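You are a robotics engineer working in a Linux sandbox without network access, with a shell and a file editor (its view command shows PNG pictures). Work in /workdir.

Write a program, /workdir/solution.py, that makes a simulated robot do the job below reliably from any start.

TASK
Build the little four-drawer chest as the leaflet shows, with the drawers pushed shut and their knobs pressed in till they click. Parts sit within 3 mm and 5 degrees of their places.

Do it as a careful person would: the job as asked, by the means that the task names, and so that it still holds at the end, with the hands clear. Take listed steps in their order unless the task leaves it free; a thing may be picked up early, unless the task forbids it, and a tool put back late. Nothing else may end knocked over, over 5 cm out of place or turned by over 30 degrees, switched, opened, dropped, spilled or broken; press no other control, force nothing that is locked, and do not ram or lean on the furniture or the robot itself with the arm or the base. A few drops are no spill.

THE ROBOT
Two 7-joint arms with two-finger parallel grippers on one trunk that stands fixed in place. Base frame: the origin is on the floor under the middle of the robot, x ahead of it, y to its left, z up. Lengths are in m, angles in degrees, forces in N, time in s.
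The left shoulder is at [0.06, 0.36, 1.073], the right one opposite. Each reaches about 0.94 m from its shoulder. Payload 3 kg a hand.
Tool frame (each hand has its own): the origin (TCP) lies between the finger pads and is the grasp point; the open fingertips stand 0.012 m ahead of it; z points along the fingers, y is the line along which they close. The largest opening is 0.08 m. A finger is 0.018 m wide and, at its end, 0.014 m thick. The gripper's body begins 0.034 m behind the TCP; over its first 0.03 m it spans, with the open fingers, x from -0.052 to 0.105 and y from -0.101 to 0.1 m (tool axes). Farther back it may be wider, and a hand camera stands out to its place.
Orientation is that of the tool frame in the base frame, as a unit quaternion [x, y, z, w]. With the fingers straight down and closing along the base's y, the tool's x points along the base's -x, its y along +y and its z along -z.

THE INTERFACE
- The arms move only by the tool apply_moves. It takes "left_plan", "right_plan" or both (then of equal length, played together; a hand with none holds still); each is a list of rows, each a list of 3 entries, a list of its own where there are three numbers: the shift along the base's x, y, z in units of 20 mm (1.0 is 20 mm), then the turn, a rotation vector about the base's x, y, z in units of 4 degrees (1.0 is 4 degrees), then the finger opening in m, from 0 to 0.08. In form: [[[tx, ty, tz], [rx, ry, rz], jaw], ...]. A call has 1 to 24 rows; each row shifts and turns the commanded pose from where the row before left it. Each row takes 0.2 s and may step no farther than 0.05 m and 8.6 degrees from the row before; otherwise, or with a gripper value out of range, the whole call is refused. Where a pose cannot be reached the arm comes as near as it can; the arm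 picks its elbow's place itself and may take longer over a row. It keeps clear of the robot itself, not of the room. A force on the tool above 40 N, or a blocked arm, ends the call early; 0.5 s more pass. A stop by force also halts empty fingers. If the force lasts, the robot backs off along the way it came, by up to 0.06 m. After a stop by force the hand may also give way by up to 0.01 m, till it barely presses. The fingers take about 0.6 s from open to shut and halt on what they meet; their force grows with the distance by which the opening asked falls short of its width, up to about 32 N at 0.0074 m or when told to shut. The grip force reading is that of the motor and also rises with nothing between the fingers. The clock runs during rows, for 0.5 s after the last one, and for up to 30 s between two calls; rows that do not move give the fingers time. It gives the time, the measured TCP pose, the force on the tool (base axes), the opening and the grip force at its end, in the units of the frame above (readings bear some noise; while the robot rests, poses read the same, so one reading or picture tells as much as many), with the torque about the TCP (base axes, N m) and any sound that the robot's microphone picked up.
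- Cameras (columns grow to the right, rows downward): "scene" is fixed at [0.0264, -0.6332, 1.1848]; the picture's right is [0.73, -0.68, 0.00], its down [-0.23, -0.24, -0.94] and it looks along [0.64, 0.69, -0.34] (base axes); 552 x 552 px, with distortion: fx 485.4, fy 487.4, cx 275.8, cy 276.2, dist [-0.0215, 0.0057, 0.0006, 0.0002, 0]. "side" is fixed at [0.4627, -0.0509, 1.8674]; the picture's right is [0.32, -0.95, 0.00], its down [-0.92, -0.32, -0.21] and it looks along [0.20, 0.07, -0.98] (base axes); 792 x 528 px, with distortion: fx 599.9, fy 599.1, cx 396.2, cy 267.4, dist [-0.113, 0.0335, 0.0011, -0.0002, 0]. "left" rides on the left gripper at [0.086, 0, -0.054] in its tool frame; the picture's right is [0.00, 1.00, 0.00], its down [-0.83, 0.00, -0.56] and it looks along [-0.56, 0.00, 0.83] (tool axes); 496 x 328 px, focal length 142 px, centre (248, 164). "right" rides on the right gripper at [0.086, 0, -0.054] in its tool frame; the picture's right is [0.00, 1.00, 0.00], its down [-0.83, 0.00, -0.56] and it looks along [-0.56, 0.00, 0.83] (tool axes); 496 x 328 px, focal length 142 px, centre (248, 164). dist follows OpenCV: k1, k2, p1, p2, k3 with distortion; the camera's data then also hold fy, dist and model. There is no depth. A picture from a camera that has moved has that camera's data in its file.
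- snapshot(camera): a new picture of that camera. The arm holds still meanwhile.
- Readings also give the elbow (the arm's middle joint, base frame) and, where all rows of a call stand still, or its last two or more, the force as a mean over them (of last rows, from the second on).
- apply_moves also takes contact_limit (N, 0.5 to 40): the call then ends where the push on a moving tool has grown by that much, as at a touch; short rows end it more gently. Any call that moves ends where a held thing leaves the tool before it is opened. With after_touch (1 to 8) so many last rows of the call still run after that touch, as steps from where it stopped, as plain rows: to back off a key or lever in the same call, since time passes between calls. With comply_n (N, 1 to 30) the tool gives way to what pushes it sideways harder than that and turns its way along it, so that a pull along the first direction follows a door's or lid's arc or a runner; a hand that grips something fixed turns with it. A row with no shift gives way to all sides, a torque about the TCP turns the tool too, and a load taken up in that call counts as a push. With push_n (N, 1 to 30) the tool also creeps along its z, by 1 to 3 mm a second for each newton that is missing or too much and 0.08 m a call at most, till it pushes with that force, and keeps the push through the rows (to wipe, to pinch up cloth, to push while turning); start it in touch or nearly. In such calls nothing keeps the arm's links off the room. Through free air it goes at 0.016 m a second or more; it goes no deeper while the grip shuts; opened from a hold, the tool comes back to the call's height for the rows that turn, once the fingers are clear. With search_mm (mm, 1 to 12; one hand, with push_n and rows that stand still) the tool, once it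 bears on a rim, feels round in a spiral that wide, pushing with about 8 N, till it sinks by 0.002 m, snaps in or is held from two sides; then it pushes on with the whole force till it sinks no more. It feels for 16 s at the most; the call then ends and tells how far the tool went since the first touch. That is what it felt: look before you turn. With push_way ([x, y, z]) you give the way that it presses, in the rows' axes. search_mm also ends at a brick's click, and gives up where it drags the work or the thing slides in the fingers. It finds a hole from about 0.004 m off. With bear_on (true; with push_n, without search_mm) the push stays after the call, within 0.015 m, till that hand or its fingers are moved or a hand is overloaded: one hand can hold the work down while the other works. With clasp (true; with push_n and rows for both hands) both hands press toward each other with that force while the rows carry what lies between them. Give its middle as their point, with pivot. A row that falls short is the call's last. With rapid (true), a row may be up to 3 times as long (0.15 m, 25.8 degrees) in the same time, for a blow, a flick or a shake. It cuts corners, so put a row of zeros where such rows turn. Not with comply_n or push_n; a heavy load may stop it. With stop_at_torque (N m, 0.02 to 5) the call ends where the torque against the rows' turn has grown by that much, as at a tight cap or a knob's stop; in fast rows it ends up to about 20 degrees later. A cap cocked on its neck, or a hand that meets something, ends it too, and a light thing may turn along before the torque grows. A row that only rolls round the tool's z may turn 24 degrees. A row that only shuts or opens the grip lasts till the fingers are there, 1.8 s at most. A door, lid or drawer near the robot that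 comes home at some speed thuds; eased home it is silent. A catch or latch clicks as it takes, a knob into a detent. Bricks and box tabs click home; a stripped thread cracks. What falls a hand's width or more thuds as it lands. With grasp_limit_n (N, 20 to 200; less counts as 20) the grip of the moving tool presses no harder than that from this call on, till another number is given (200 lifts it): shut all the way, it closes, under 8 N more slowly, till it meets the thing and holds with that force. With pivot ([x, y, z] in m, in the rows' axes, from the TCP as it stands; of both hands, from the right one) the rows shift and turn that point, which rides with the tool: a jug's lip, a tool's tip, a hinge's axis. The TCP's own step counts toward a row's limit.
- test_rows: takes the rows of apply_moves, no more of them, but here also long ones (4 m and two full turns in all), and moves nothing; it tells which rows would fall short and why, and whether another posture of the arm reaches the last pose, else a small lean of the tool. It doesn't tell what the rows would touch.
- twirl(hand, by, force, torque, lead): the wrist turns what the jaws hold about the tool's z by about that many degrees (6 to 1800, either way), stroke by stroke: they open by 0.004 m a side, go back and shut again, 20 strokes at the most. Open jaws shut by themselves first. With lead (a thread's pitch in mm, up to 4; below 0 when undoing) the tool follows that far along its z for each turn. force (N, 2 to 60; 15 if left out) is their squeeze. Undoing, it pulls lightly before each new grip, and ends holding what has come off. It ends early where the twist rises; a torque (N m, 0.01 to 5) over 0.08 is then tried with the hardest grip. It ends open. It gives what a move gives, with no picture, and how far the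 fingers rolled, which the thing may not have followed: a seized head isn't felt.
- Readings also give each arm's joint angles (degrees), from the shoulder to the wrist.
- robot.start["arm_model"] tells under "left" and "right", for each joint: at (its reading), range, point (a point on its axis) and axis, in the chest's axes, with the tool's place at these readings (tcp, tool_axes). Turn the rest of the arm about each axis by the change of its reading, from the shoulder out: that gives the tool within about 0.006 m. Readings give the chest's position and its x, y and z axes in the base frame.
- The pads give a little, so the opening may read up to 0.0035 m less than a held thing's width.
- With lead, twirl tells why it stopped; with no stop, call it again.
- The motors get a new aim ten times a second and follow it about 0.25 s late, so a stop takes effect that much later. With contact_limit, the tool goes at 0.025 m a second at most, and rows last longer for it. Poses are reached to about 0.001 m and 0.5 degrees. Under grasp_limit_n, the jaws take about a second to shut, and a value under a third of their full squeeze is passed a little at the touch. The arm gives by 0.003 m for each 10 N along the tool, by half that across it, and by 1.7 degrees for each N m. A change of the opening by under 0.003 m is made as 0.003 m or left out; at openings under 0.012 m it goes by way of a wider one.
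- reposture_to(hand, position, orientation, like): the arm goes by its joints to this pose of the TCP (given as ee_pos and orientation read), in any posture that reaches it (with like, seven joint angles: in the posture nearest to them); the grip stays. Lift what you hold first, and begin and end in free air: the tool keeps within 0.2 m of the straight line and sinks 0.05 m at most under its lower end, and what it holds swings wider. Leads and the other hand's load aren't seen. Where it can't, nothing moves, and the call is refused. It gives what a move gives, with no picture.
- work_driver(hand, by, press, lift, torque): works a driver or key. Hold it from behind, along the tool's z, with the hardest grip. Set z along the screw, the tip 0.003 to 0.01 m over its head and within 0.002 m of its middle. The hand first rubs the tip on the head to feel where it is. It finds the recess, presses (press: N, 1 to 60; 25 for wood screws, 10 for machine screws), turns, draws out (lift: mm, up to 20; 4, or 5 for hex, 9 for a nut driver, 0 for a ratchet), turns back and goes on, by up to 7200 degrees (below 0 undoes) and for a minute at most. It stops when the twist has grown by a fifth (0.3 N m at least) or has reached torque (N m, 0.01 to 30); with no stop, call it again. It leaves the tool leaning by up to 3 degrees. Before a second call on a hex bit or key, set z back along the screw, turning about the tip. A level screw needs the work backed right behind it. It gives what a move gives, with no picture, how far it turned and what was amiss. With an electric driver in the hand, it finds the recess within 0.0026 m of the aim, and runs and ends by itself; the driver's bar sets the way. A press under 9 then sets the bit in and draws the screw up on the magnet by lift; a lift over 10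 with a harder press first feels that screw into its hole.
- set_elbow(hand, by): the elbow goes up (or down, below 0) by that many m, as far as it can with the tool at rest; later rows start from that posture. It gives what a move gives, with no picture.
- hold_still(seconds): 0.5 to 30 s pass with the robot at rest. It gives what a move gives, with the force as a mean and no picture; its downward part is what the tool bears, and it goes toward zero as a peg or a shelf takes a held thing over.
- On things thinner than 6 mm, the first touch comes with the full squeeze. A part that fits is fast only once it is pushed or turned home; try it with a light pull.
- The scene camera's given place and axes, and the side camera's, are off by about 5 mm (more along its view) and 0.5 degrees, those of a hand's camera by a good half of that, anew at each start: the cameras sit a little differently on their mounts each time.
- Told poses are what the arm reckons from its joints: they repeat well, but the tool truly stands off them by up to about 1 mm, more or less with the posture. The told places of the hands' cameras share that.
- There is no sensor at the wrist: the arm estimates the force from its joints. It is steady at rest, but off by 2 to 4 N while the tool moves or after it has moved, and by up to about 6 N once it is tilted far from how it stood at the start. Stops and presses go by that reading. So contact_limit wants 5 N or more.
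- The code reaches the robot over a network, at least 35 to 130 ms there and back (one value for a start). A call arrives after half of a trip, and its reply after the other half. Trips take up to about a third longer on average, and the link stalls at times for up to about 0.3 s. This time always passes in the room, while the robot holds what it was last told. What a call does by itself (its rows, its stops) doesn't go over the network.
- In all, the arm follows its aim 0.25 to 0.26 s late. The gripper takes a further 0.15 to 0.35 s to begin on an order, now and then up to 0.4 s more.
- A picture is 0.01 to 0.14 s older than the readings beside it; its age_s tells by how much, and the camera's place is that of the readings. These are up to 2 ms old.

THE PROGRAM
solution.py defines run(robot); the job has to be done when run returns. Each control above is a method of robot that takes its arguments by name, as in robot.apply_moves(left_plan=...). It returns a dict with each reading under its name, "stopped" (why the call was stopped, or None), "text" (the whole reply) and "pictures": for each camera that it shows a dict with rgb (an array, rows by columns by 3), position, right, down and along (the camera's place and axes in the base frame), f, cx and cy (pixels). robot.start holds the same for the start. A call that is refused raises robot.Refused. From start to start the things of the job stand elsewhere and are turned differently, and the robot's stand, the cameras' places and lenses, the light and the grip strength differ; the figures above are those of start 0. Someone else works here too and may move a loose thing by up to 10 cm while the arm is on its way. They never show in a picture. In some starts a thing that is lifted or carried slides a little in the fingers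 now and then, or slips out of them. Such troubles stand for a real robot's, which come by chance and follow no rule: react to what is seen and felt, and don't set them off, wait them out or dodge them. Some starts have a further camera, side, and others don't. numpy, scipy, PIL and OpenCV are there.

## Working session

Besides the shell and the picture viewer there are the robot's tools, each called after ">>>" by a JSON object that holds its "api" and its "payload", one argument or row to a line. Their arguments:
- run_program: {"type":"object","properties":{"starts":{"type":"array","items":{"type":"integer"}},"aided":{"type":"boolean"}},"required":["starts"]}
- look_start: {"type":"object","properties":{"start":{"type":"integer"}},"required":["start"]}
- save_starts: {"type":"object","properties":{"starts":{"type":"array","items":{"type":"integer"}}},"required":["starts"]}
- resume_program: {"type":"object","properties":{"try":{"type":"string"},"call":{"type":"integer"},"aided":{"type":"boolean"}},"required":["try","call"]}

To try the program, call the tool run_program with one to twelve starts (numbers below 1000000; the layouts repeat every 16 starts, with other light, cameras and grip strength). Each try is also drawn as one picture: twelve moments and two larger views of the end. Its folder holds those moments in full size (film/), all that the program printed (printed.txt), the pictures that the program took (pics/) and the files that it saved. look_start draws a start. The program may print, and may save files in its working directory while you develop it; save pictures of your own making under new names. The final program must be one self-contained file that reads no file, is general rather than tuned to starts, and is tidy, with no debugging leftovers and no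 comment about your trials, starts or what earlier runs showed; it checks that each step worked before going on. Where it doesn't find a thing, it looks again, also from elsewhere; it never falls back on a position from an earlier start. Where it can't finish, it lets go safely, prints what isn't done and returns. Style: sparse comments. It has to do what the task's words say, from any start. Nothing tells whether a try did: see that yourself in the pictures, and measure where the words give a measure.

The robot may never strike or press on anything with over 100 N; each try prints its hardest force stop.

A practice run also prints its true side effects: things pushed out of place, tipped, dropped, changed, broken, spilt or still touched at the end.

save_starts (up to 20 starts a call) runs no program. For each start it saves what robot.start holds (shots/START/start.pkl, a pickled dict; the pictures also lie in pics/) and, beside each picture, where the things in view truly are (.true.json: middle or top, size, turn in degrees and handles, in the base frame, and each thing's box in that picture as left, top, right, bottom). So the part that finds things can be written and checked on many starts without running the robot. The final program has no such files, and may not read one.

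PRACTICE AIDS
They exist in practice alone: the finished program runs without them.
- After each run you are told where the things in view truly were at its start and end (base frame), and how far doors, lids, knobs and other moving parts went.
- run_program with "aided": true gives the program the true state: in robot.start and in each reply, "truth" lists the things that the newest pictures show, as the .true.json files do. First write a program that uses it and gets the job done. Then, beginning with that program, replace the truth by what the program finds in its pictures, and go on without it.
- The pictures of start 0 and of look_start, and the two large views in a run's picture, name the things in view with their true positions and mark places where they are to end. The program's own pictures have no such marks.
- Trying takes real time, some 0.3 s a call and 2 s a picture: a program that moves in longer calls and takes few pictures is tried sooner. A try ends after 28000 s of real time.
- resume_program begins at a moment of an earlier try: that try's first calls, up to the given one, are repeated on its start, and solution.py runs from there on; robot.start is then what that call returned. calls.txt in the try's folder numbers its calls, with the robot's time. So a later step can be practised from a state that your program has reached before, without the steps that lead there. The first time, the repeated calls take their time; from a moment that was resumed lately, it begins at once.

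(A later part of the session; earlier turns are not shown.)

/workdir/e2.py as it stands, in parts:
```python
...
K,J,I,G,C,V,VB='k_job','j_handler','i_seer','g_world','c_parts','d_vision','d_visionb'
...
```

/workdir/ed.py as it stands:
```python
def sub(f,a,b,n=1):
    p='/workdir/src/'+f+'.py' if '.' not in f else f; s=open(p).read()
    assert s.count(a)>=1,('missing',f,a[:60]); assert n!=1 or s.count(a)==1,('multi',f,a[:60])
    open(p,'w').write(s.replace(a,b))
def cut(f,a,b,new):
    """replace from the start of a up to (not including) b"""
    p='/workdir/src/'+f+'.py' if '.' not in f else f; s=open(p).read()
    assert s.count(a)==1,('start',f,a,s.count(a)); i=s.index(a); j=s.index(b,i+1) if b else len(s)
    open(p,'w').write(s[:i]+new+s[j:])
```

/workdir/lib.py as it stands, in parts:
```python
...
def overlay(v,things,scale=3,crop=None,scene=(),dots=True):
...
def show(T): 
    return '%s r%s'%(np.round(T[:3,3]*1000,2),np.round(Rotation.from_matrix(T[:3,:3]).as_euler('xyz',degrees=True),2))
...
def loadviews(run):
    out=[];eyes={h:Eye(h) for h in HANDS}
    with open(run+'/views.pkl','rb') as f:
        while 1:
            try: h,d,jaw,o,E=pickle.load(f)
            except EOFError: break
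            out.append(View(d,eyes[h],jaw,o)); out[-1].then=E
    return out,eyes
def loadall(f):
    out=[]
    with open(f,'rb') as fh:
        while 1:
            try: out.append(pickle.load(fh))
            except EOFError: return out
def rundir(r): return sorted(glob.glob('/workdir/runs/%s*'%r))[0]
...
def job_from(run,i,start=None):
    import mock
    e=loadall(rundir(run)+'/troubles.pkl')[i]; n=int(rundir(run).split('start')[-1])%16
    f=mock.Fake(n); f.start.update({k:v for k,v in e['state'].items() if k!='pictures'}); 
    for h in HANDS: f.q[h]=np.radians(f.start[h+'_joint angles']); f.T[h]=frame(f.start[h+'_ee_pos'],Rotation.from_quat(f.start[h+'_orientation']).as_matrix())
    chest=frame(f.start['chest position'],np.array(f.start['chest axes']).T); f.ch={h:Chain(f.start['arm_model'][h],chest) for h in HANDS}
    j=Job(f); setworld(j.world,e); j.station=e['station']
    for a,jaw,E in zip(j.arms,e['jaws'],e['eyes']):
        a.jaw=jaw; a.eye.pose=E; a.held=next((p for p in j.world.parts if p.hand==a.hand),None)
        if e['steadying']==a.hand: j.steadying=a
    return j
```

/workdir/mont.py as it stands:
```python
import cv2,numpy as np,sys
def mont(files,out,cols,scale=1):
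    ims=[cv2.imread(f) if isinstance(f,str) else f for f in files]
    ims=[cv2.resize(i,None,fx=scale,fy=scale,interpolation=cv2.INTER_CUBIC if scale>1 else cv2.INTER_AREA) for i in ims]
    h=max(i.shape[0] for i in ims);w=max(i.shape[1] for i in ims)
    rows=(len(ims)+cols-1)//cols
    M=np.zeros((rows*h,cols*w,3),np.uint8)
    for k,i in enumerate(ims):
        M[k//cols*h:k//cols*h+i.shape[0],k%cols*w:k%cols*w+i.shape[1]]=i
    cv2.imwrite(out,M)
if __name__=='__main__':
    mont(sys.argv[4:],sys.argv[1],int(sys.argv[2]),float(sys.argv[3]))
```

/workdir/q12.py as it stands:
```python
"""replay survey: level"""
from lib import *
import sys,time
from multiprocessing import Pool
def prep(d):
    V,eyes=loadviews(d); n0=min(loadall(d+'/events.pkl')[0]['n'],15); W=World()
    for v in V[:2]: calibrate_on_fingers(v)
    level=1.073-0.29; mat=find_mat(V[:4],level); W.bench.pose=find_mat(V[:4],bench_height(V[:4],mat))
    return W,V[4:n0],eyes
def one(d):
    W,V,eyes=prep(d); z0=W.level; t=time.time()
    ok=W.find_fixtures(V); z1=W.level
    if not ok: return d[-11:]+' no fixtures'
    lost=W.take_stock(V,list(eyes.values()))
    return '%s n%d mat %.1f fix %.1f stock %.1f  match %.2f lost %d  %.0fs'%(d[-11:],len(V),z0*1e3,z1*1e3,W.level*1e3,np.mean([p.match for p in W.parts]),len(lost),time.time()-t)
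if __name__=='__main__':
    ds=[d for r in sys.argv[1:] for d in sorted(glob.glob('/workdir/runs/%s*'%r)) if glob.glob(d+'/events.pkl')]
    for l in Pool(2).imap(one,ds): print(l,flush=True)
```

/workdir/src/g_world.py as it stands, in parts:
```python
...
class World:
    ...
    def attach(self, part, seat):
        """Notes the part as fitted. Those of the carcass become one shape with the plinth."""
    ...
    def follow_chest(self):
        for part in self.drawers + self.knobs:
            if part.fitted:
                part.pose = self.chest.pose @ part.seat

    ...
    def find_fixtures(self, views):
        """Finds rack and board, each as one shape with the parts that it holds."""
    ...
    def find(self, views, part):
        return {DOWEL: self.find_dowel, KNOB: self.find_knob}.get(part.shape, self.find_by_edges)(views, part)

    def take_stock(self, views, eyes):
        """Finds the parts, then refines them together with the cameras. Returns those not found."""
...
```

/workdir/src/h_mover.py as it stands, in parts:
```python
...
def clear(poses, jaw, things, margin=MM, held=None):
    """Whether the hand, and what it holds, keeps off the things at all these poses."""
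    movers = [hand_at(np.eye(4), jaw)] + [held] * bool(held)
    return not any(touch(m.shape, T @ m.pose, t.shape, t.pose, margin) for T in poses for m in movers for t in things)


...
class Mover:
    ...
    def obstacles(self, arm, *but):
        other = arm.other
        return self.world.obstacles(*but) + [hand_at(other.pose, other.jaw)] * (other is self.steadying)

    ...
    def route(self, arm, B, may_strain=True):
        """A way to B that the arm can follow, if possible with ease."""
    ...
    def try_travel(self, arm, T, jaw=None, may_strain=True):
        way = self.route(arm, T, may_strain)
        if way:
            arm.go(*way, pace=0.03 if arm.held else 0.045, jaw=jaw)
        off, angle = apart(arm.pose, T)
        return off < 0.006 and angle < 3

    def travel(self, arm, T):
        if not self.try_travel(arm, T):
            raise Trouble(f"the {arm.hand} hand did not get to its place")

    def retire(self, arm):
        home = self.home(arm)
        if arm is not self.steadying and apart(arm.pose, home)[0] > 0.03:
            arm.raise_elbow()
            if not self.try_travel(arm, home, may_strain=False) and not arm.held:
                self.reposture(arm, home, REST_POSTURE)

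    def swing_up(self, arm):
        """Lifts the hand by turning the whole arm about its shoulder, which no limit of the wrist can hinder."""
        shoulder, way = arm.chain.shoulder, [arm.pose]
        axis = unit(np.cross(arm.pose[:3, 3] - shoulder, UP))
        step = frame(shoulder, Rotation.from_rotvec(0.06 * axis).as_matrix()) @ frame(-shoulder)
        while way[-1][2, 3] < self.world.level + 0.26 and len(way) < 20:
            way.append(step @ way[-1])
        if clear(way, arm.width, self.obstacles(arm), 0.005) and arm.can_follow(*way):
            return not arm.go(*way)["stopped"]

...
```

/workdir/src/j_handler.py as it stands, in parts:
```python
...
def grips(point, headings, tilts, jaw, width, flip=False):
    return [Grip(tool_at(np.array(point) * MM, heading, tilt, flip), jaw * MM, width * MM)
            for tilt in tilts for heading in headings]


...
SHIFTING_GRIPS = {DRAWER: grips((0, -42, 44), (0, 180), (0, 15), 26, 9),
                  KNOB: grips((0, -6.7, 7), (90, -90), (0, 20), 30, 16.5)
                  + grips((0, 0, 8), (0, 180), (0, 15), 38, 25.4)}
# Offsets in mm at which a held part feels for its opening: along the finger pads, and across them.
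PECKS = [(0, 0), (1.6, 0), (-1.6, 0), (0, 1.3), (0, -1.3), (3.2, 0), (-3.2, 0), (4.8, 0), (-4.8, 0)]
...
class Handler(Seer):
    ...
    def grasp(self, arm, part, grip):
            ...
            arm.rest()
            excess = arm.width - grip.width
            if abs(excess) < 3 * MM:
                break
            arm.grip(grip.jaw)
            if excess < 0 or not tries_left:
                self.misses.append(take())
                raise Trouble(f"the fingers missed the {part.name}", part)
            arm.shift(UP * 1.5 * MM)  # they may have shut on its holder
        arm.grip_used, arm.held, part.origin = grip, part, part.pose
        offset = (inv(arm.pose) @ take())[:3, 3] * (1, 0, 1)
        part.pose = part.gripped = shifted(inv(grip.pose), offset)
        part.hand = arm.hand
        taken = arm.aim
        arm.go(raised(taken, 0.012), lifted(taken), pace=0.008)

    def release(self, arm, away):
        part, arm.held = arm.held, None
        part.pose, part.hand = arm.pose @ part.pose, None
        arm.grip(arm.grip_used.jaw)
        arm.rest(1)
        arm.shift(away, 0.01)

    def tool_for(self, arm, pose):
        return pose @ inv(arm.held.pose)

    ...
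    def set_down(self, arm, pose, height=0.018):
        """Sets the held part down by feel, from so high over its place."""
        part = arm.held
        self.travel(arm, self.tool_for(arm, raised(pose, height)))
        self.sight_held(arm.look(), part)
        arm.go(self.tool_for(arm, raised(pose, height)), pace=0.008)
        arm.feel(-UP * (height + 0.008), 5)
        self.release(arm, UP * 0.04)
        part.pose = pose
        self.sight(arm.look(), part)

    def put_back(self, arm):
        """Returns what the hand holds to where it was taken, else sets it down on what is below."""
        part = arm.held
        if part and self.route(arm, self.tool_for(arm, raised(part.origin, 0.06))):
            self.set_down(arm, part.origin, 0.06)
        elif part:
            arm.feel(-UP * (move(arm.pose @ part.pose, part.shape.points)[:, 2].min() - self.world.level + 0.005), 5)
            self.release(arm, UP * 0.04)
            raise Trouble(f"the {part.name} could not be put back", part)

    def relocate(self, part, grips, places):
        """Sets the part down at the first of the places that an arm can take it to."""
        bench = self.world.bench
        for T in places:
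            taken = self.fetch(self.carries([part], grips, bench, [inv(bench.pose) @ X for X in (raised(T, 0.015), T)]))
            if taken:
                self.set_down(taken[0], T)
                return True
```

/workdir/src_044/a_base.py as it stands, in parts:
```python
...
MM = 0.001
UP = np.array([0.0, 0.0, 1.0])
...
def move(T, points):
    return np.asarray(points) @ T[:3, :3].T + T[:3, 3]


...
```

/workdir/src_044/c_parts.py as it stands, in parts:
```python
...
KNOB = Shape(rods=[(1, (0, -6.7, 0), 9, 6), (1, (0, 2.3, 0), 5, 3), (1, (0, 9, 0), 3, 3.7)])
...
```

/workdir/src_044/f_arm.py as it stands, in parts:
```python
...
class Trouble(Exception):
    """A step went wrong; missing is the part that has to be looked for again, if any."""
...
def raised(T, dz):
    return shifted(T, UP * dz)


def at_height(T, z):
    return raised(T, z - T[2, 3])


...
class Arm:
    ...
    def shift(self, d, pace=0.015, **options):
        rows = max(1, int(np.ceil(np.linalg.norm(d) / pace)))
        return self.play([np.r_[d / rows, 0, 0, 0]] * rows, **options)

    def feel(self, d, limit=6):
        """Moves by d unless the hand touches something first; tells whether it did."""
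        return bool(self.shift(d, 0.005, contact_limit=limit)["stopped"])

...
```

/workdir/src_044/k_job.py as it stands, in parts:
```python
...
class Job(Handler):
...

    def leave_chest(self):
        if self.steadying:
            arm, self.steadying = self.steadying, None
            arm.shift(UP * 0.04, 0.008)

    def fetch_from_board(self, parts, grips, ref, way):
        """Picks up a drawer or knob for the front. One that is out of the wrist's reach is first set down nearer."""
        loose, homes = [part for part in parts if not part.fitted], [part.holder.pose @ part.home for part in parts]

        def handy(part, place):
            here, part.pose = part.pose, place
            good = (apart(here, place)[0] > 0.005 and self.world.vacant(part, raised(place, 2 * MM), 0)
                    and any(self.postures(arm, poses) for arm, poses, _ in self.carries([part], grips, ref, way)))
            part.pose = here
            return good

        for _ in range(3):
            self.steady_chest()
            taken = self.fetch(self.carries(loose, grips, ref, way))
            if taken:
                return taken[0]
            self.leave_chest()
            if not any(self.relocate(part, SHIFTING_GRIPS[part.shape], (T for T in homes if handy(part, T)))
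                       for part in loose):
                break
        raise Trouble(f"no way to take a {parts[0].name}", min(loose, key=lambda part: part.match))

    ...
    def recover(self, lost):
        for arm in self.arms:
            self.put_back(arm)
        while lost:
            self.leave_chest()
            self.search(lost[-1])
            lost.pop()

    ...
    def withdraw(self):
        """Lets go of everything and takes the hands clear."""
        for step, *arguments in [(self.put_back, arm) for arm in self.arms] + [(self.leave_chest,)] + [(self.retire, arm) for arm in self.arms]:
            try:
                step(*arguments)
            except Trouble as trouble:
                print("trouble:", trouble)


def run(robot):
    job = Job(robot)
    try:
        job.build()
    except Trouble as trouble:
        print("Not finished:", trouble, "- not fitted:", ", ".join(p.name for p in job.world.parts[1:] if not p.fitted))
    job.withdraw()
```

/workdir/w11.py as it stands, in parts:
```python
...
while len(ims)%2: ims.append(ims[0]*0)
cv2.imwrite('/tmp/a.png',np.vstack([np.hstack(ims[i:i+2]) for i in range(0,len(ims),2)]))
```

```bash
cd /workdir; python3 tv.py 044_start39 1565 1830 | grep -v "^# test" | cut -c1-130 | head -70
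```

```text
#S v235 plinth m0.60 [736.9 75.1 741.4] r[-89.7] T[1.1 0.9 -1.4]
# # fit_knob
#S v236 knob m0.72 [702.6 -121.2 764.5] r[-90.5] T[3.4 1.2 -6.5]
#S v237 knob m0.56 [703.5 -120.9 764.5] r[-90.4] T[2.5 0.9 -6.5]
1572.3 r n7 {cl: 6} [693 -120.7 775.8] r[179.9 -46.9 -0.3] F[-1.3 2.3 1.6] w300 
# TROUBLE the fingers missed the knob
# noroute l [410.2 360.4 1096.6] r[-180 0 -179.9]
1598.3 l n1 [695.2 -120.1 1066] r[179.9 10 120.4] F[-1.1 0.7 0] w797 
1601.8 l repos n0 {hand: left} [410.2 360.7 1097.1] r[-179.9 0.1 -180] F[-1.1 0.9 0.1] w797 
# noroute r [410.2 -359.6 1096.6] r[-180 0 -179.9]
1613.9 r n8 [694.5 -120 1066.6] r[-180 10.1 -119.8] F[0.5 0.8 0.1] w799 
1616.5 r repos n0 {hand: right} [410.1 -359.4 1096.1] r[-180 0.1 -179.8] F[-0.2 2.2 3.3] w799 
#S v241 plinth m0.78 [737 76 742.1] r[-89.3] T[1 -0 -2.1]
1628.0 l n6 [779.2 75.4 894.2] r[179.9 -0.1 0.2] F[-2.2 1.1 1.2] w000 
1629.5 l n3 {cl: 6} [779.3 75.2 884.6] r[179.9 -0.1 0.2] F[-0.8 2.3 0.9] w000 TOUCH3
1630.9 l n4 {p: 26, bear_on: True} [779.9 74.5 884.5] r[179.8 -0.5 0.2] F[-7.8 3.9 24.5] w000 
# TROUBLE the knob is not where it was
#S v242 knob m0.38 [704.2 -189.5 764.6] r[-90.9] T[74.8 11.5 -7.6]
1654.2 r n9 [644.5 -188.5 1065.9] r[-179.8 -47 -1.1] F[-0.9 0.5 -2.1] w295 
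1659.9 r repos n0 {hand: right} [695 -190.1 1066.6] r[179.9 9.9 120.3] F[0 2.6 0.4] w295 
#S v246 plinth m0.85 [738 75.7 742.5] r[-89.4] T[1 -0.7 -2.5]
1687.6 l n6 [779.1 76.4 894.6] r[179.5 0.1 0.7] F[-1.5 0.4 1.3] w000 
1688.8 l n3 {cl: 6} [779.1 76.1 884.5] r[179.5 -0.1 0.7] F[-2.7 0.9 4.1] w000 
1690.1 l n4 {p: 26, bear_on: True} [780.3 75.8 884.4] r[179.5 -0.3 0.7] F[-6.8 2.3 24.4] w000 
1691.5 r set_e n0 {hand: right, by: 0.25} [409.2 -359.3 1096.7] r[180 0.1 179.9] F[-1.7 -0.3 0.4] w799 right hand out of reach, ap
#S v247 knob m0.65 [701.6 -268.6 764.5] r[-90.9] T[4.4 2.6 -6.5]
#S v248 knob m0.60 [705.3 -272.3 764.5] r[-90.6] T[0.7 6.3 -6.5]
#S v249 knob m0.55 [704.1 -266.7 764.5] r[-90.3] T[1.9 0.7 -6.5]
#S v250 knob m0.63 [704.2 -266.3 764.5] r[-90] T[1.8 0.3 -6.5]
1706.9 r n6 {cl: 6} [693.4 -265.9 776.2] r[179.7 -47 -0.5] F[-1.1 -0.2 0.2] w297 
#H v251 knob m0.55 off [0 0.6 -0.1] r[-0] T[0.6 0.2 -6.2]
#S v251 plinth m0.52 [738.8 75.5 742.3] r[-89.3] T[2.2 -0.5 -2.3]
#H v252 knob m0.55 off [-0 0.7 -0.1] r[-0] T[-0.1 0.9 -5.7]
#S v252 plinth m0.64 [739.9 74.1 741.8] r[-89.8] T[1.1 0.9 -1.8]
#H v253 knob m0.48 off [-0 0.6 -0.1] r[-0] T[-0.1 0.4 -5.6]
#S v253 plinth m0.61 [740.3 73.8 741.9] r[-90] T[0.7 1.2 -1.9]
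1722.2 r n6 {cl: 6} [663.6 106.1 796.8] r[-179.9 -46.5 0.3] F[0.1 -0.1 1.2] w150 
1723.3 r n3 {cl: 6} [666.4 105.8 796.9] r[-180 -46.4 0.2] F[-2.2 -0.2 1.6] w146 TOUCH3
1724.5 r n3 {p: 9} [666.6 106.6 797] r[-179.6 -46.3 -0] F[-8.9 -2.1 1.8] w146 
1725.3 r n1 [664.6 106.5 797.3] r[179.7 -46.8 0.4] F[0 0.5 1.6] w146 
1726.0 r n1 {cl: 6} [663.6 106.5 798.9] r[179.9 -46.8 0.3] F[0.1 1.5 2.3] w146 
1727.1 r n3 {cl: 6} [666.5 106.4 798.3] r[179.9 -46.8 0.3] F[-2.1 1.5 2.3] w146 TOUCH2
1728.3 r n3 {p: 9} [666.8 106.7 798.4] r[179.8 -46.4 0.2] F[-9.3 -1.1 3.1] w146 
1729.1 r n1 [665.4 107.1 798.5] r[-179.8 -46.9 0] F[0.5 1.1 1.3] w144 
1729.8 r n1 {cl: 6} [663.9 106.2 795] r[-179.7 -46.9 -0.1] F[0.2 1.8 1.6] w144 
1731.0 r n3 {cl: 6} [666.7 106.7 795.1] r[-179.8 -46.8 -0.1] F[-2 0.6 1.5] w144 TOUCH3
1732.3 r n3 {p: 9} [666.9 107.1 795.4] r[-179.8 -46.5 -0.1] F[-9.4 -2.2 2.6] w144 
1733.1 r n1 [665.9 106.1 795.3] r[-179.8 -46.6 -0.1] F[0.3 1.5 1.6] w144 
1734.0 r n1 {cl: 6} [663.6 106.4 797.3] r[-179.9 -46.6 0.1] F[0.2 0.8 1.3] w144 
1735.2 r n3 {cl: 6} [666.7 106.3 796.3] r[-179.8 -46.6 -0.1] F[0.5 0.4 1.3] w144 TOUCH3
1736.3 r n3 {p: 9} [667.5 106.8 796.5] r[-179.8 -46.2 -0.1] F[-8.5 -1.4 2.2] w144 
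1737.3 r n1 [666.6 106.1 797.3] r[-179.8 -46.9 -0.1] F[0.2 -1 0] w144 
1738.0 r n1 {cl: 6} [664 107.8 797.2] r[-179.8 -46.9 -0.1] F[2.4 -1.3 -0.1] w144 
1739.2 r n3 {cl: 6} [666.9 108.5 797.1] r[-179.8 -46.9 -0.1] F[1.8 0.2 0.1] w144 TOUCH3
1740.3 r n3 {p: 9} [667.6 109.4 795.8] r[-179.9 -46.4 0.1] F[-8.6 -0.9 0.3] w143 
1741.1 r n1 [667.8 108.3 796.7] r[-179.9 -46.5 0.1] F[1.4 -0.2 -1.2] w143 
1742.1 r n2 {cl: 6} [664.2 107.1 800.1] r[-179.9 -46.5 0.1] F[2 1.6 -2.4] w143 
1743.3 r n3 {cl: 6} [667.8 106.9 800.3] r[-179.9 -46.5 0.1] F[-0.5 2.4 -0.9] w143 TOUCH3
1744.5 r n3 {p: 9} [668.3 107.5 799.9] r[-180 -46.2 0.2] F[-9.2 0.4 -0.3] w143 
1745.4 r n1 [667 106.6 800.1] r[-179.9 -46.7 0.1] F[0.4 1.5 0.4] w143 
1746.4 r n2 {cl: 6} [664.9 107.3 793.9] r[-179.8 -46.7 0.2] F[-0.3 1.6 1.1] w143 
# TROUBLE the knob slipped out of the fingers
# noroute r [410.2 -359.6 1096.6] r[-180 0 -179.9]
# noroute r [669.1 106.7 1066.6] r[-179.9 -46.7 0.1]
# noroute r [410.2 -359.6 1096.6] r[-179.9 -46.7 0.1]
# noroute r [539.6 -126.4 1015.2] r[-179.9 -46.7 0.1]
# noroute r [410.2 -359.6 1096.6] r[-180 0 -179.9]
# noroute r [669 106.8 1066.6] r[-179.9 -46.7 0.1]
# noroute r [410.2 -359.6 1096.6] r[-179.9 -46.7 0.1]
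# noroute r [539.6 -126.4 1015.2] r[-179.9 -46.7 0.1]
```

```bash
cd /workdir; cat > u15.py <<'EOF'
from lib import *
d=rundir('044_start39'); V,eyes=loadviews(d); E=loadall(d+'/troubles.pkl')
W0=World()
import q12
W,V2,ey=q12.prep(d); W.find_fixtures(V2); W.take_stock(V2,list(ey.values()))
for h in eyes: eyes[h].pose=ey[h].pose
for i,e in enumerate(E):
    if 'knob' in e['msg']: print(i,e['msg'],e['nviews'],[show(p[0]) if p[0] is not None else None for p in e['parts'][-4:]])
e=[e for e in E if e['msg']=='the knob is not where it was'][0]
for p,(pose,hand,fitted,seat) in zip(W.parts,e['parts']):
    if fitted: W.attach(p,seat)
W.chest.pose=at_height(e['parts'][0][0],0.74); W.follow_chest()
k=W.knobs[1]; n=e['nviews']; print(W.find(V[n:n+3],k),show(k.pose),k.match)
k0=W.knobs[0]; print(W.find(V[n-5:n-2],k0),show(k0.pose),k0.match)
cv2.imwrite('/tmp/a.png',np.hstack([overlay(v,W.knobs,2,(60,436,0,270)) for v in (V[n-4],V[n+1])]))
EOF
python3 u15.py
```

```text
10 the fingers missed the knob 238 ['[ 703.53 -120.89  764.5 ] r[ -0.    -0.   -90.44]', '[ 704.19 -189.54  764.56] r[ -0.    -0.   -90.95]', '[ 701.35 -263.11  764.56] r[ -0.    -0.   -90.95]', '[ 700.98 -338.24  764.56] r[ -0.   -0.  -90.8]']
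11 the knob is not where it was 243 ['[ 777.1  -176.22  764.56] r[  0.     0.   -29.93]', '[ 704.19 -189.54  764.56] r[ -0.    -0.   -90.95]', '[ 701.35 -263.11  764.56] r[ -0.    -0.   -90.95]', '[ 700.98 -338.24  764.56] r[ -0.   -0.  -90.8]']
12 the knob slipped out of the fingers 254 ['[ 777.1  -176.22  764.56] r[  0.     0.   -29.93]', '[ 885.12 -192.08  764.56] r[  0.     0.   -82.43]', '[679.87 107.34 782.61] r[ -0.33   0.06 -89.85]', '[ 700.98 -338.24  764.56] r[ -0.   -0.  -90.8]']
13 the knob was not found 279 ['[ 777.1  -176.22  764.56] r[  0.     0.   -29.93]', '[ 885.12 -192.08  764.56] r[  0.     0.   -82.43]', '[679.87 107.34 782.61] r[ -0.33   0.06 -89.85]', '[ 700.98 -338.24  764.56] r[ -0.   -0.  -90.8]']
14 the knob was not found 304 ['[ 777.1  -176.22  764.56] r[  0.     0.   -29.93]', '[ 885.12 -192.08  764.56] r[  0.     0.   -82.43]', '[679.87 107.34 782.61] r[ -0.33   0.06 -89.85]', '[ 700.98 -338.24  764.56] r[ -0.   -0.  -90.8]']
15 the knob was not found 329 ['[ 777.1  -176.22  764.56] r[  0.     0.   -29.93]', '[ 885.12 -192.08  764.56] r[  0.     0.   -82.43]', '[679.87 107.34 782.61] r[ -0.33   0.06 -89.85]', '[ 700.98 -338.24  764.56] r[ -0.   -0.  -90.8]']
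16 the knob was not found 354 ['[ 777.1  -176.22  764.56] r[  0.     0.   -29.93]', '[ 885.12 -192.08  764.56] r[  0.     0.   -82.43]', '[679.87 107.34 782.61] r[ -0.33   0.06 -89.85]', '[ 700.98 -338.24  764.56] r[ -0.   -0.  -90.8]']
True [ 779.12 -176.25  757.02] r[  0.     0.   -29.91] 0.15825084
True [ 887.15 -194.09  757.02] r[   0.      0.   -104.91] 0.10405567
```

View /tmp/a.png

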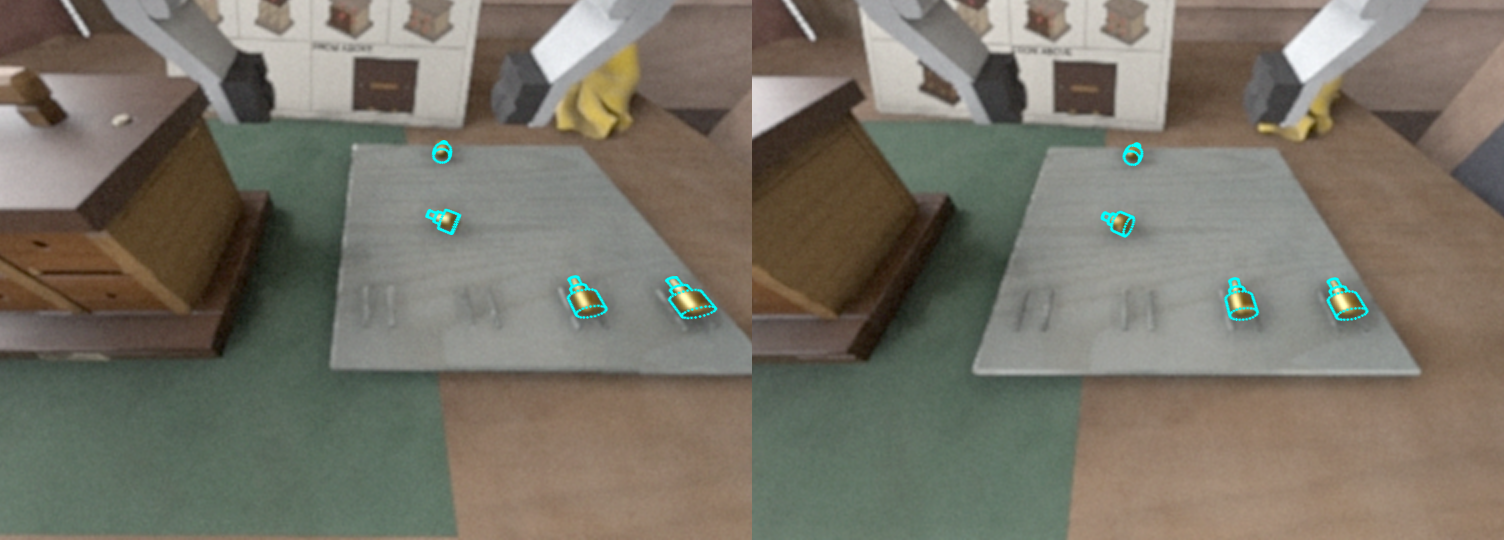

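```bash
cd /workdir; cat > /tmp/e.py <<'EOF'
from ed import *
J='src/j_handler.py'; K='src/k_job.py'; H='src/h_mover.py'
cut(J,'''                  KNOB: grips((0, -6.7, 7)''','''# Offsets in mm''','''                  KNOB: grips((0, -6.7, 8.5), (90, -90), (0,), 30, 16.5) + grips((0, 0, 8), (0, 180), (0, 15), 38, 25.4)
                  + grips((0, -6.7, 10.5), (90, -90), (20,), 30, 16.5)}
''')
sub(J,'arm.shift(UP * 1.5 * MM)  # they','arm.shift(UP * 2 * MM)  # they')
cut(J,'''        part = arm.held
        if part and self.route''','''    def relocate(''','''        part = arm.held
        for alone, height in itertools.product((False, True), (0.06, 0.03, 0.09)):
            if alone:
                self.leave_chest()
            if self.route(arm, self.tool_for(arm, raised(part.origin, height))):
                return self.set_down(arm, part.origin, height)
        arm.feel(-UP * (move(arm.pose @ part.pose, part.shape.points)[:, 2].min() - self.world.level + 0.005), 5)
        self.release(arm, UP * 0.04)
        raise Trouble(f"the {part.name} could not be put back", part)

    def let_go(self, arm):
        """Frees the hand of what it holds, or draws it back from what it is close to."""
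        if arm.held:
            self.put_back(arm)
        elif arm is not self.steadying and not clear([arm.pose], arm.width, self.obstacles(arm), 0.004):
            arm.shift(-arm.pose[:3, 2] * 0.04, 0.01)

''')
cut(K,'''    def leave_chest(self):''','''    def fetch_from_board''','')
sub(H,'''    def swing_up(self, arm):''','''    def leave_chest(self):
        if self.steadying:
            arm, self.steadying = self.steadying, None
            arm.shift(UP * 0.04, 0.008)
            self.retire(arm)

    def swing_up(self, arm):''')
sub(H,'''        if not self.try_travel(arm, T):
            raise''','''        if not (self.try_travel(arm, T) or self.try_travel(arm, T)):
            raise''')
sub(K,'''        for arm in self.arms:
            self.put_back(arm)
''','''        for arm in self.arms:
            self.let_go(arm)
''')
cut(K,'''        for step, *arguments in [(self.put_back''','''def run(robot)''','''        for step, arm in itertools.product((self.let_go, self.retire), self.arms):
            try:
                self.leave_chest()
                step(arm)
            except Trouble as trouble:
                print("trouble:", trouble)


''')
EOF
python3 /tmp/e.py; grep -n "def recover" -A12 src/k_job.py; grep -n "def attempt" -A20 src/k_job.py
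```

```text
329:    def recover(self, lost):
330-        for arm in self.arms:
331-            self.let_go(arm)
332-        while lost:
333-            self.leave_chest()
334-            self.search(lost[-1])
335-            lost.pop()
336-
337-    def build(self):
338-        world = self.world
339-        self.attempt(self.find_bench)
340-        self.attempt(self.survey)
341-        self.choose_station()
312:    def attempt(self, step, *arguments):
313-        """Does a step, and again after a trouble, unless its part has been fitted by then."""
314-        lost, troubles, fitted = [], [], self.world.fitted
315-        while True:
316-            try:
317-                self.recover(lost)
318-                if fitted == self.world.fitted:
319-                    step(*arguments)
320-                return
321-            except Trouble as trouble:
322-                print("trouble:", trouble)
323-                troubles.append(str(trouble))
324-                if len(troubles) > 9 or troubles.count(troubles[-1]) > 3:
325-                    raise
326-                if trouble.missing and trouble.missing not in lost:
327-                    lost.append(trouble.missing)
328-
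329-    def recover(self, lost):
330-        for arm in self.arms:
331-            self.let_go(arm)
332-        while lost:
```

```bash
cd /workdir; python3 - <<'EOF'
from lib import *
ims=[]
for r,ns in (('040_start47',(39,40,41)),('033_start27',(27,28,29))):
    V,eyes=loadviews(rundir(r))
    ims.append(np.hstack([overlay(V[n],[],1.6,(70,426,20,270)) for n in ns]))
cv2.imwrite('/tmp/a.png',np.vstack(ims))
EOF
cat runs/040_start47/printed.txt | head -12
```

```text
_be15 ey64 trouble: the dowel slipped out of the fingers
g_p206 trouble: the left side panel slipped out of the fingers
trouble: the left side panel was not found
trouble: the left side panel was not found
trouble: the left side panel was not found
trouble: the left side panel was not found
trouble: the left side panel was not found
trouble: the left side panel was not found
Not finished: the left side panel was not found - not fitted: left side panel, right side panel, middle panel, back panel, dowel, dowel, top, drawer, drawer, drawer, drawer, knob, knob, knob, knob
```

View /tmp/a.png

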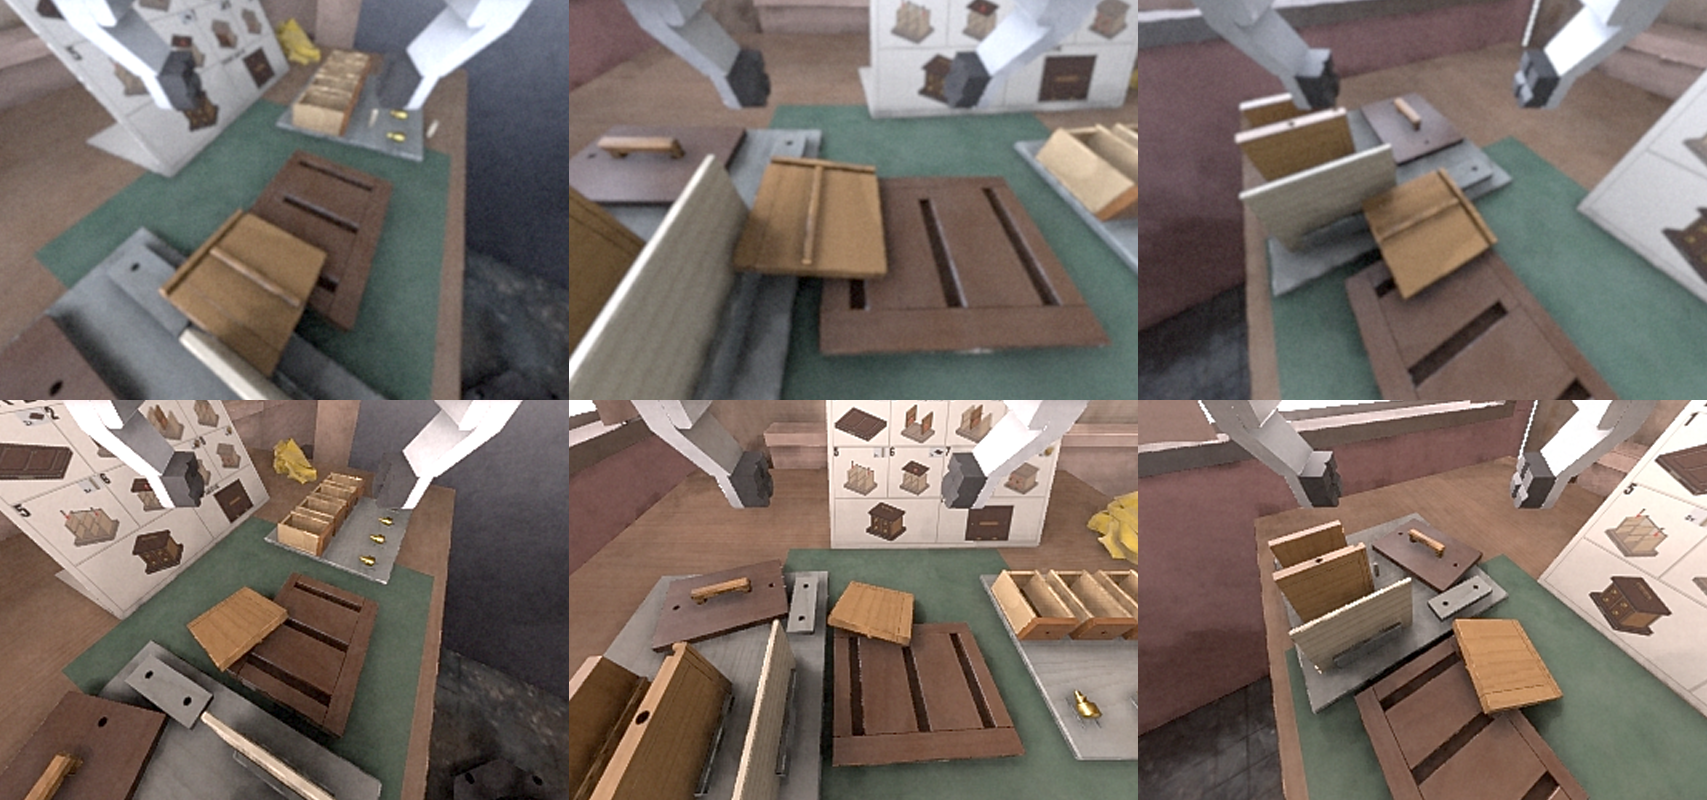

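```bash
cd /workdir && wc -l src/*.py && cat mall.sh && time sh mall.sh 2>&1 | tail -30
```

```text
    77 src/a_base.py
   120 src/b_shapes.py
    26 src/c_parts.py
   263 src/d_vision.py
   129 src/d_visionb.py
    52 src/e_kin.py
   195 src/f_arm.py
   221 src/g_world.py
   207 src/h_mover.py
   104 src/i_seer.py
   302 src/j_handler.py
   370 src/k_job.py
  2066 total
export OMP_NUM_THREADS=1; cd /workdir; (python3 mock.py 0 1 2 3 4 5 6 7 > /tmp/m0.txt 2>&1 &  python3 mock.py 8 9 10 11 12 13 14 15 > /tmp/m1.txt 2>&1; wait); cat /tmp/m0.txt /tmp/m1.txt | sed 's/L:left L:righ L:midd L:back/PANELS/; s/R:knob R:knob R:knob R:knob/KNOBS/; s/ station([0-9 ]*) 0.[0-9]s//; s/hold(-*0 42 t0)/H/g' | cut -c1-400 | head -60
== 0 stroke(39) PANELS L:dowe t0 L:dowe t20 L:top H R:draw R:draw R:draw R:draw down H R:draw KNOBS down H R:knob | sim 656 real 13
== 1 station(100 8 20) 8.1s R:dowe* t0 down stroke(27) R:left R:righ R:midd R:back R:dowe t0 R:dowe t0 R:top hold(-65 45 t30) R:draw R:draw down hold(-65 45 t30) R:draw* R:draw down hold(-65 45 t30) R:draw* R:draw down hold(-65 45 t30) R:draw* R:knob R:knob down hold(-65 45 t30) R:knob** R:knob down hold(-65 45 t30) R:knob R:knob down hold(-65 45 t30) R:knob** | sim 902 real 47
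== 2 R:dowe t20 down R:dowe t0 down stroke(38) L:left* L:righ L:midd L:back L:dowe t0 R:dowe t0 L:top H R:draw R:draw R:draw R:draw down H R:draw* KNOBS down H R:knob | sim 739 real 16
== 3 R:dowe t20 down stroke(36) stroke(13) PANELS L:dowe t0 L:dowe t0 L:top H R:draw* R:draw R:draw R:draw down H R:draw* KNOBS* | sim 659 real 14
== 4 R:dowe t0 down stroke(46) PANELS R:dowe t0 L:dowe t20 L:top H R:draw* R:draw R:draw* R:draw down H R:draw R:knob R:knob R:knob down H R:knob R:knob down H R:knob | sim 759 real 15
== 5 L:dowe t0 down L:dowe t0 down stroke(51) PANELS L:dowe t0 L:dowe t0 L:top H R:draw R:draw R:draw R:draw down H R:draw R:knob R:knob R:knob* R:knob down H R:knob | sim 737 real 15
== 6 stroke(12) PANELS L:dowe t0 L:dowe t0 L:top H R:draw* R:draw R:draw R:draw down H R:draw* R:knob R:knob R:knob* R:knob down H R:knob* | sim 652 real 14
== 7 L:dowe t36 down stroke(11) PANELS L:dowe t0 L:dowe t20 L:top H R:draw* R:draw R:draw R:draw down H R:draw KNOBS* | sim 636 real 14
== 8 L:dowe t0 down stroke(11) stroke(8) PANELS L:dowe t0 L:dowe t36 L:top H R:draw* R:draw R:draw R:draw down H R:draw* KNOBS down H R:knob* | sim 684 real 14
== 9 R:dowe t0 down stroke(20) stroke(12) PANELS L:dowe t0 L:dowe t0 L:top H R:draw R:draw R:draw R:draw down H R:draw KNOBS* | sim 649 real 13
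== 10 L:dowe t20 down stroke(24) PANELS L:dowe t0 L:dowe t0 L:top H R:draw R:draw R:draw R:draw down H R:draw KNOBS* | sim 633 real 13
== 11 L:dowe t0 down stroke(21) stroke(13) PANELS L:dowe t0 L:dowe t20 L:top H R:draw* R:draw R:draw R:draw down H R:draw KNOBS* | sim 645 real 19
== 12 L:dowe t20 down stroke(19) L:left L:righ L:midd R:back L:dowe t0 L:dowe t20 L:top H R:draw* R:draw R:draw down H R:draw R:draw down H R:draw R:knob R:knob* R:knob down H R:knob R:knob down H R:knob | sim 815 real 21
== 13 L:dowe t0 down R:dowe t0 down stroke(33) PANELS L:dowe t0 R:dowe t0 L:top H R:draw R:draw R:draw R:draw down H R:draw KNOBS* | sim 697 real 13
== 14 R:dowe t0 down R:dowe t0 down stroke(10) PANELS L:dowe t0 R:dowe t0 L:top H R:draw R:draw R:draw* R:draw down H R:draw R:knob R:knob R:knob down H R:knob R:knob down H R:knob* | sim 779 real 15
== 15 R:dowe t0 down R:dowe t0 down stroke(12) stroke(5) PANELS R:dowe t0 R:dowe t0 L:top H R:draw* R:draw R:draw R:draw R:knob R:knob* R:knob down H R:knob* R:knob down H R:knob* | sim 765 real 19
real	2m29.396s
user	4m24.555s
sys	0m0.338s
```

```bash
cd /workdir && cat build.py && cat x0.py && python3 build.py x0.py && rm -rf src_045 && cp -r src src_045 && wc solution.py
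```

```text
import glob,sys
if len(sys.argv)>1:
    s=''.join(open(f).read() for f in sorted(glob.glob('/workdir/src/[a-z]_*.py')))+open('/workdir/devlib.py').read()+'\n'+open(sys.argv[1]).read()
else:
    s=''.join(open(f).read() for f in sorted(glob.glob('/workdir/src/[a-z]_*.py')))
compile(s,'solution.py','exec')
open('/workdir/solution.py','w').write(s)
import time, traceback
def note(x):
    with open('trace.txt','a') as f: f.write('# %s\n'%x)
_attempt=Job.attempt
def _att(self,step,*a):
    note('# '+step.__name__)
    _attempt(self,step,*a)
    print('%s%.0f'%(step.__name__[4:7],self.arms[0].state['time_s']),end=' ')
Job.attempt=_att
_T=Trouble.__init__
def _t(self,m,*a):
    _T(self,m,*a); note('TROUBLE '+m); job=_JOB[0]; W=job.world
    e=dict(msg=m,state={k:v for k,v in job.arms[0].state.items() if k!='pictures'},bench=W.bench.pose,leaflet=(W.leaflet.shape.boxes,W.leaflet.pose),rack=W.rack.pose,board=W.board.pose,
           parts=[(p.pose,p.hand,p.fitted,p.seat) for p in W.parts],station=job.station,steadying=job.steadying and job.steadying.hand,eyes=[a.eye.pose for a in job.arms],jaws=[a.jaw for a in job.arms],nviews=_N[0])
    with open('troubles.pkl','ab') as f: pickle.dump(e,f)
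_JOB=[None]; _J=Job.__init__
def _j(self,r): _J(self,r); _JOB[0]=self
Job.__init__=_j
Trouble.__init__=_t
def _event(job,kind,view,thing,before):
    W=job.world
    e=dict(kind=kind,n=view.n,i=W.parts.index(thing),before=before,after=thing.pose,match=thing.match,eye=view.eye.pose,rack=W.rack.pose,board=W.board.pose,
           parts=[(p.pose,p.hand,p.fitted,p.seat) for p in W.parts],truth=view.truth,t=job.arms[0].state['time_s'])
    with open('events.pkl','ab') as f: pickle.dump(e,f)
def _err(view,thing):
    if not view.truth: return ''
    c=move(view.placed(thing),(PLINTH if thing.name=='plinth' else thing.shape).middle)
    d=min((np.array(t['centre'])-c for t in view.truth if 'centre' in t and (thing.name.split()[0] in t['name'])),key=np.linalg.norm,default=np.ones(3))
    return ' TRUE%s'%np.round(d*1e3,1)
_sight=Seer.sight
def _s(self,view,thing,*a,**k):
    b=thing.pose
    try: d=_sight(self,view,thing,*a,**k)
    finally:
        note('sight v%d %s m%.2f %s%s'%(view.n,thing.name,thing.match,show(thing.pose),_err(view,thing))); _event(self,'sight',view,thing,b)
    return d
Seer.sight=_s
_sh=Seer.sight_held
def _s2(self,view,part):
    b=part.pose; _sh(self,view,part); arm=self.arms[HANDS.index(part.hand)]
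    note('held v%d %s m%.2f off %s%s'%(view.n,part.name,part.match,show(arm.grip_used.pose@part.pose),_err(view,part))); _event(self,'held',view,part,b)
Seer.sight_held=_s2
_V2=View.__init__; _N=[0]; _TRUTH=[None]
def _num(self,*a,**k):
    _V2(self,*a,**k); self.n=_N[0]; _N[0]+=1; self.truth=_TRUTH[0]
View.__init__=_num
_cf=Arm.can_follow
def _c(self,*poses):
    chain=(self.aim,)+poses; rows=[self.row(between(A,B)) for A,B in zip(chain,poses)]
    try: text=self.robot.test_rows(**{self.hand+'_plan':rows})['text']
    except self.robot.Refused as e: note('refused %s'%e); return False
    if 'fall short' in text: note('test %s n%d %s'%(self.hand[0],len(rows),text[:110].replace('\n',' ')))
    return 'fall short' not in text
Arm.can_follow=_c
_ro=Mover.route
def _r(self,arm,B,*a):
    w=_ro(self,arm,B,*a)
    if w is None: note('noroute %s %s'%(arm.hand[0],show(B)))
    return w
Mover.route=_r
_run=run
def run(robot):
    class Spy:
        def __getattr__(s,k): return getattr(robot,k)
        def snapshot(s,**k):
            r=robot.snapshot(**k); _TRUTH[0]=r.get('truth'); return r
    try: _run(Spy())
    except Exception: print(traceback.format_exc()[-900:])
  2168  13047 109132 solution.py
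```

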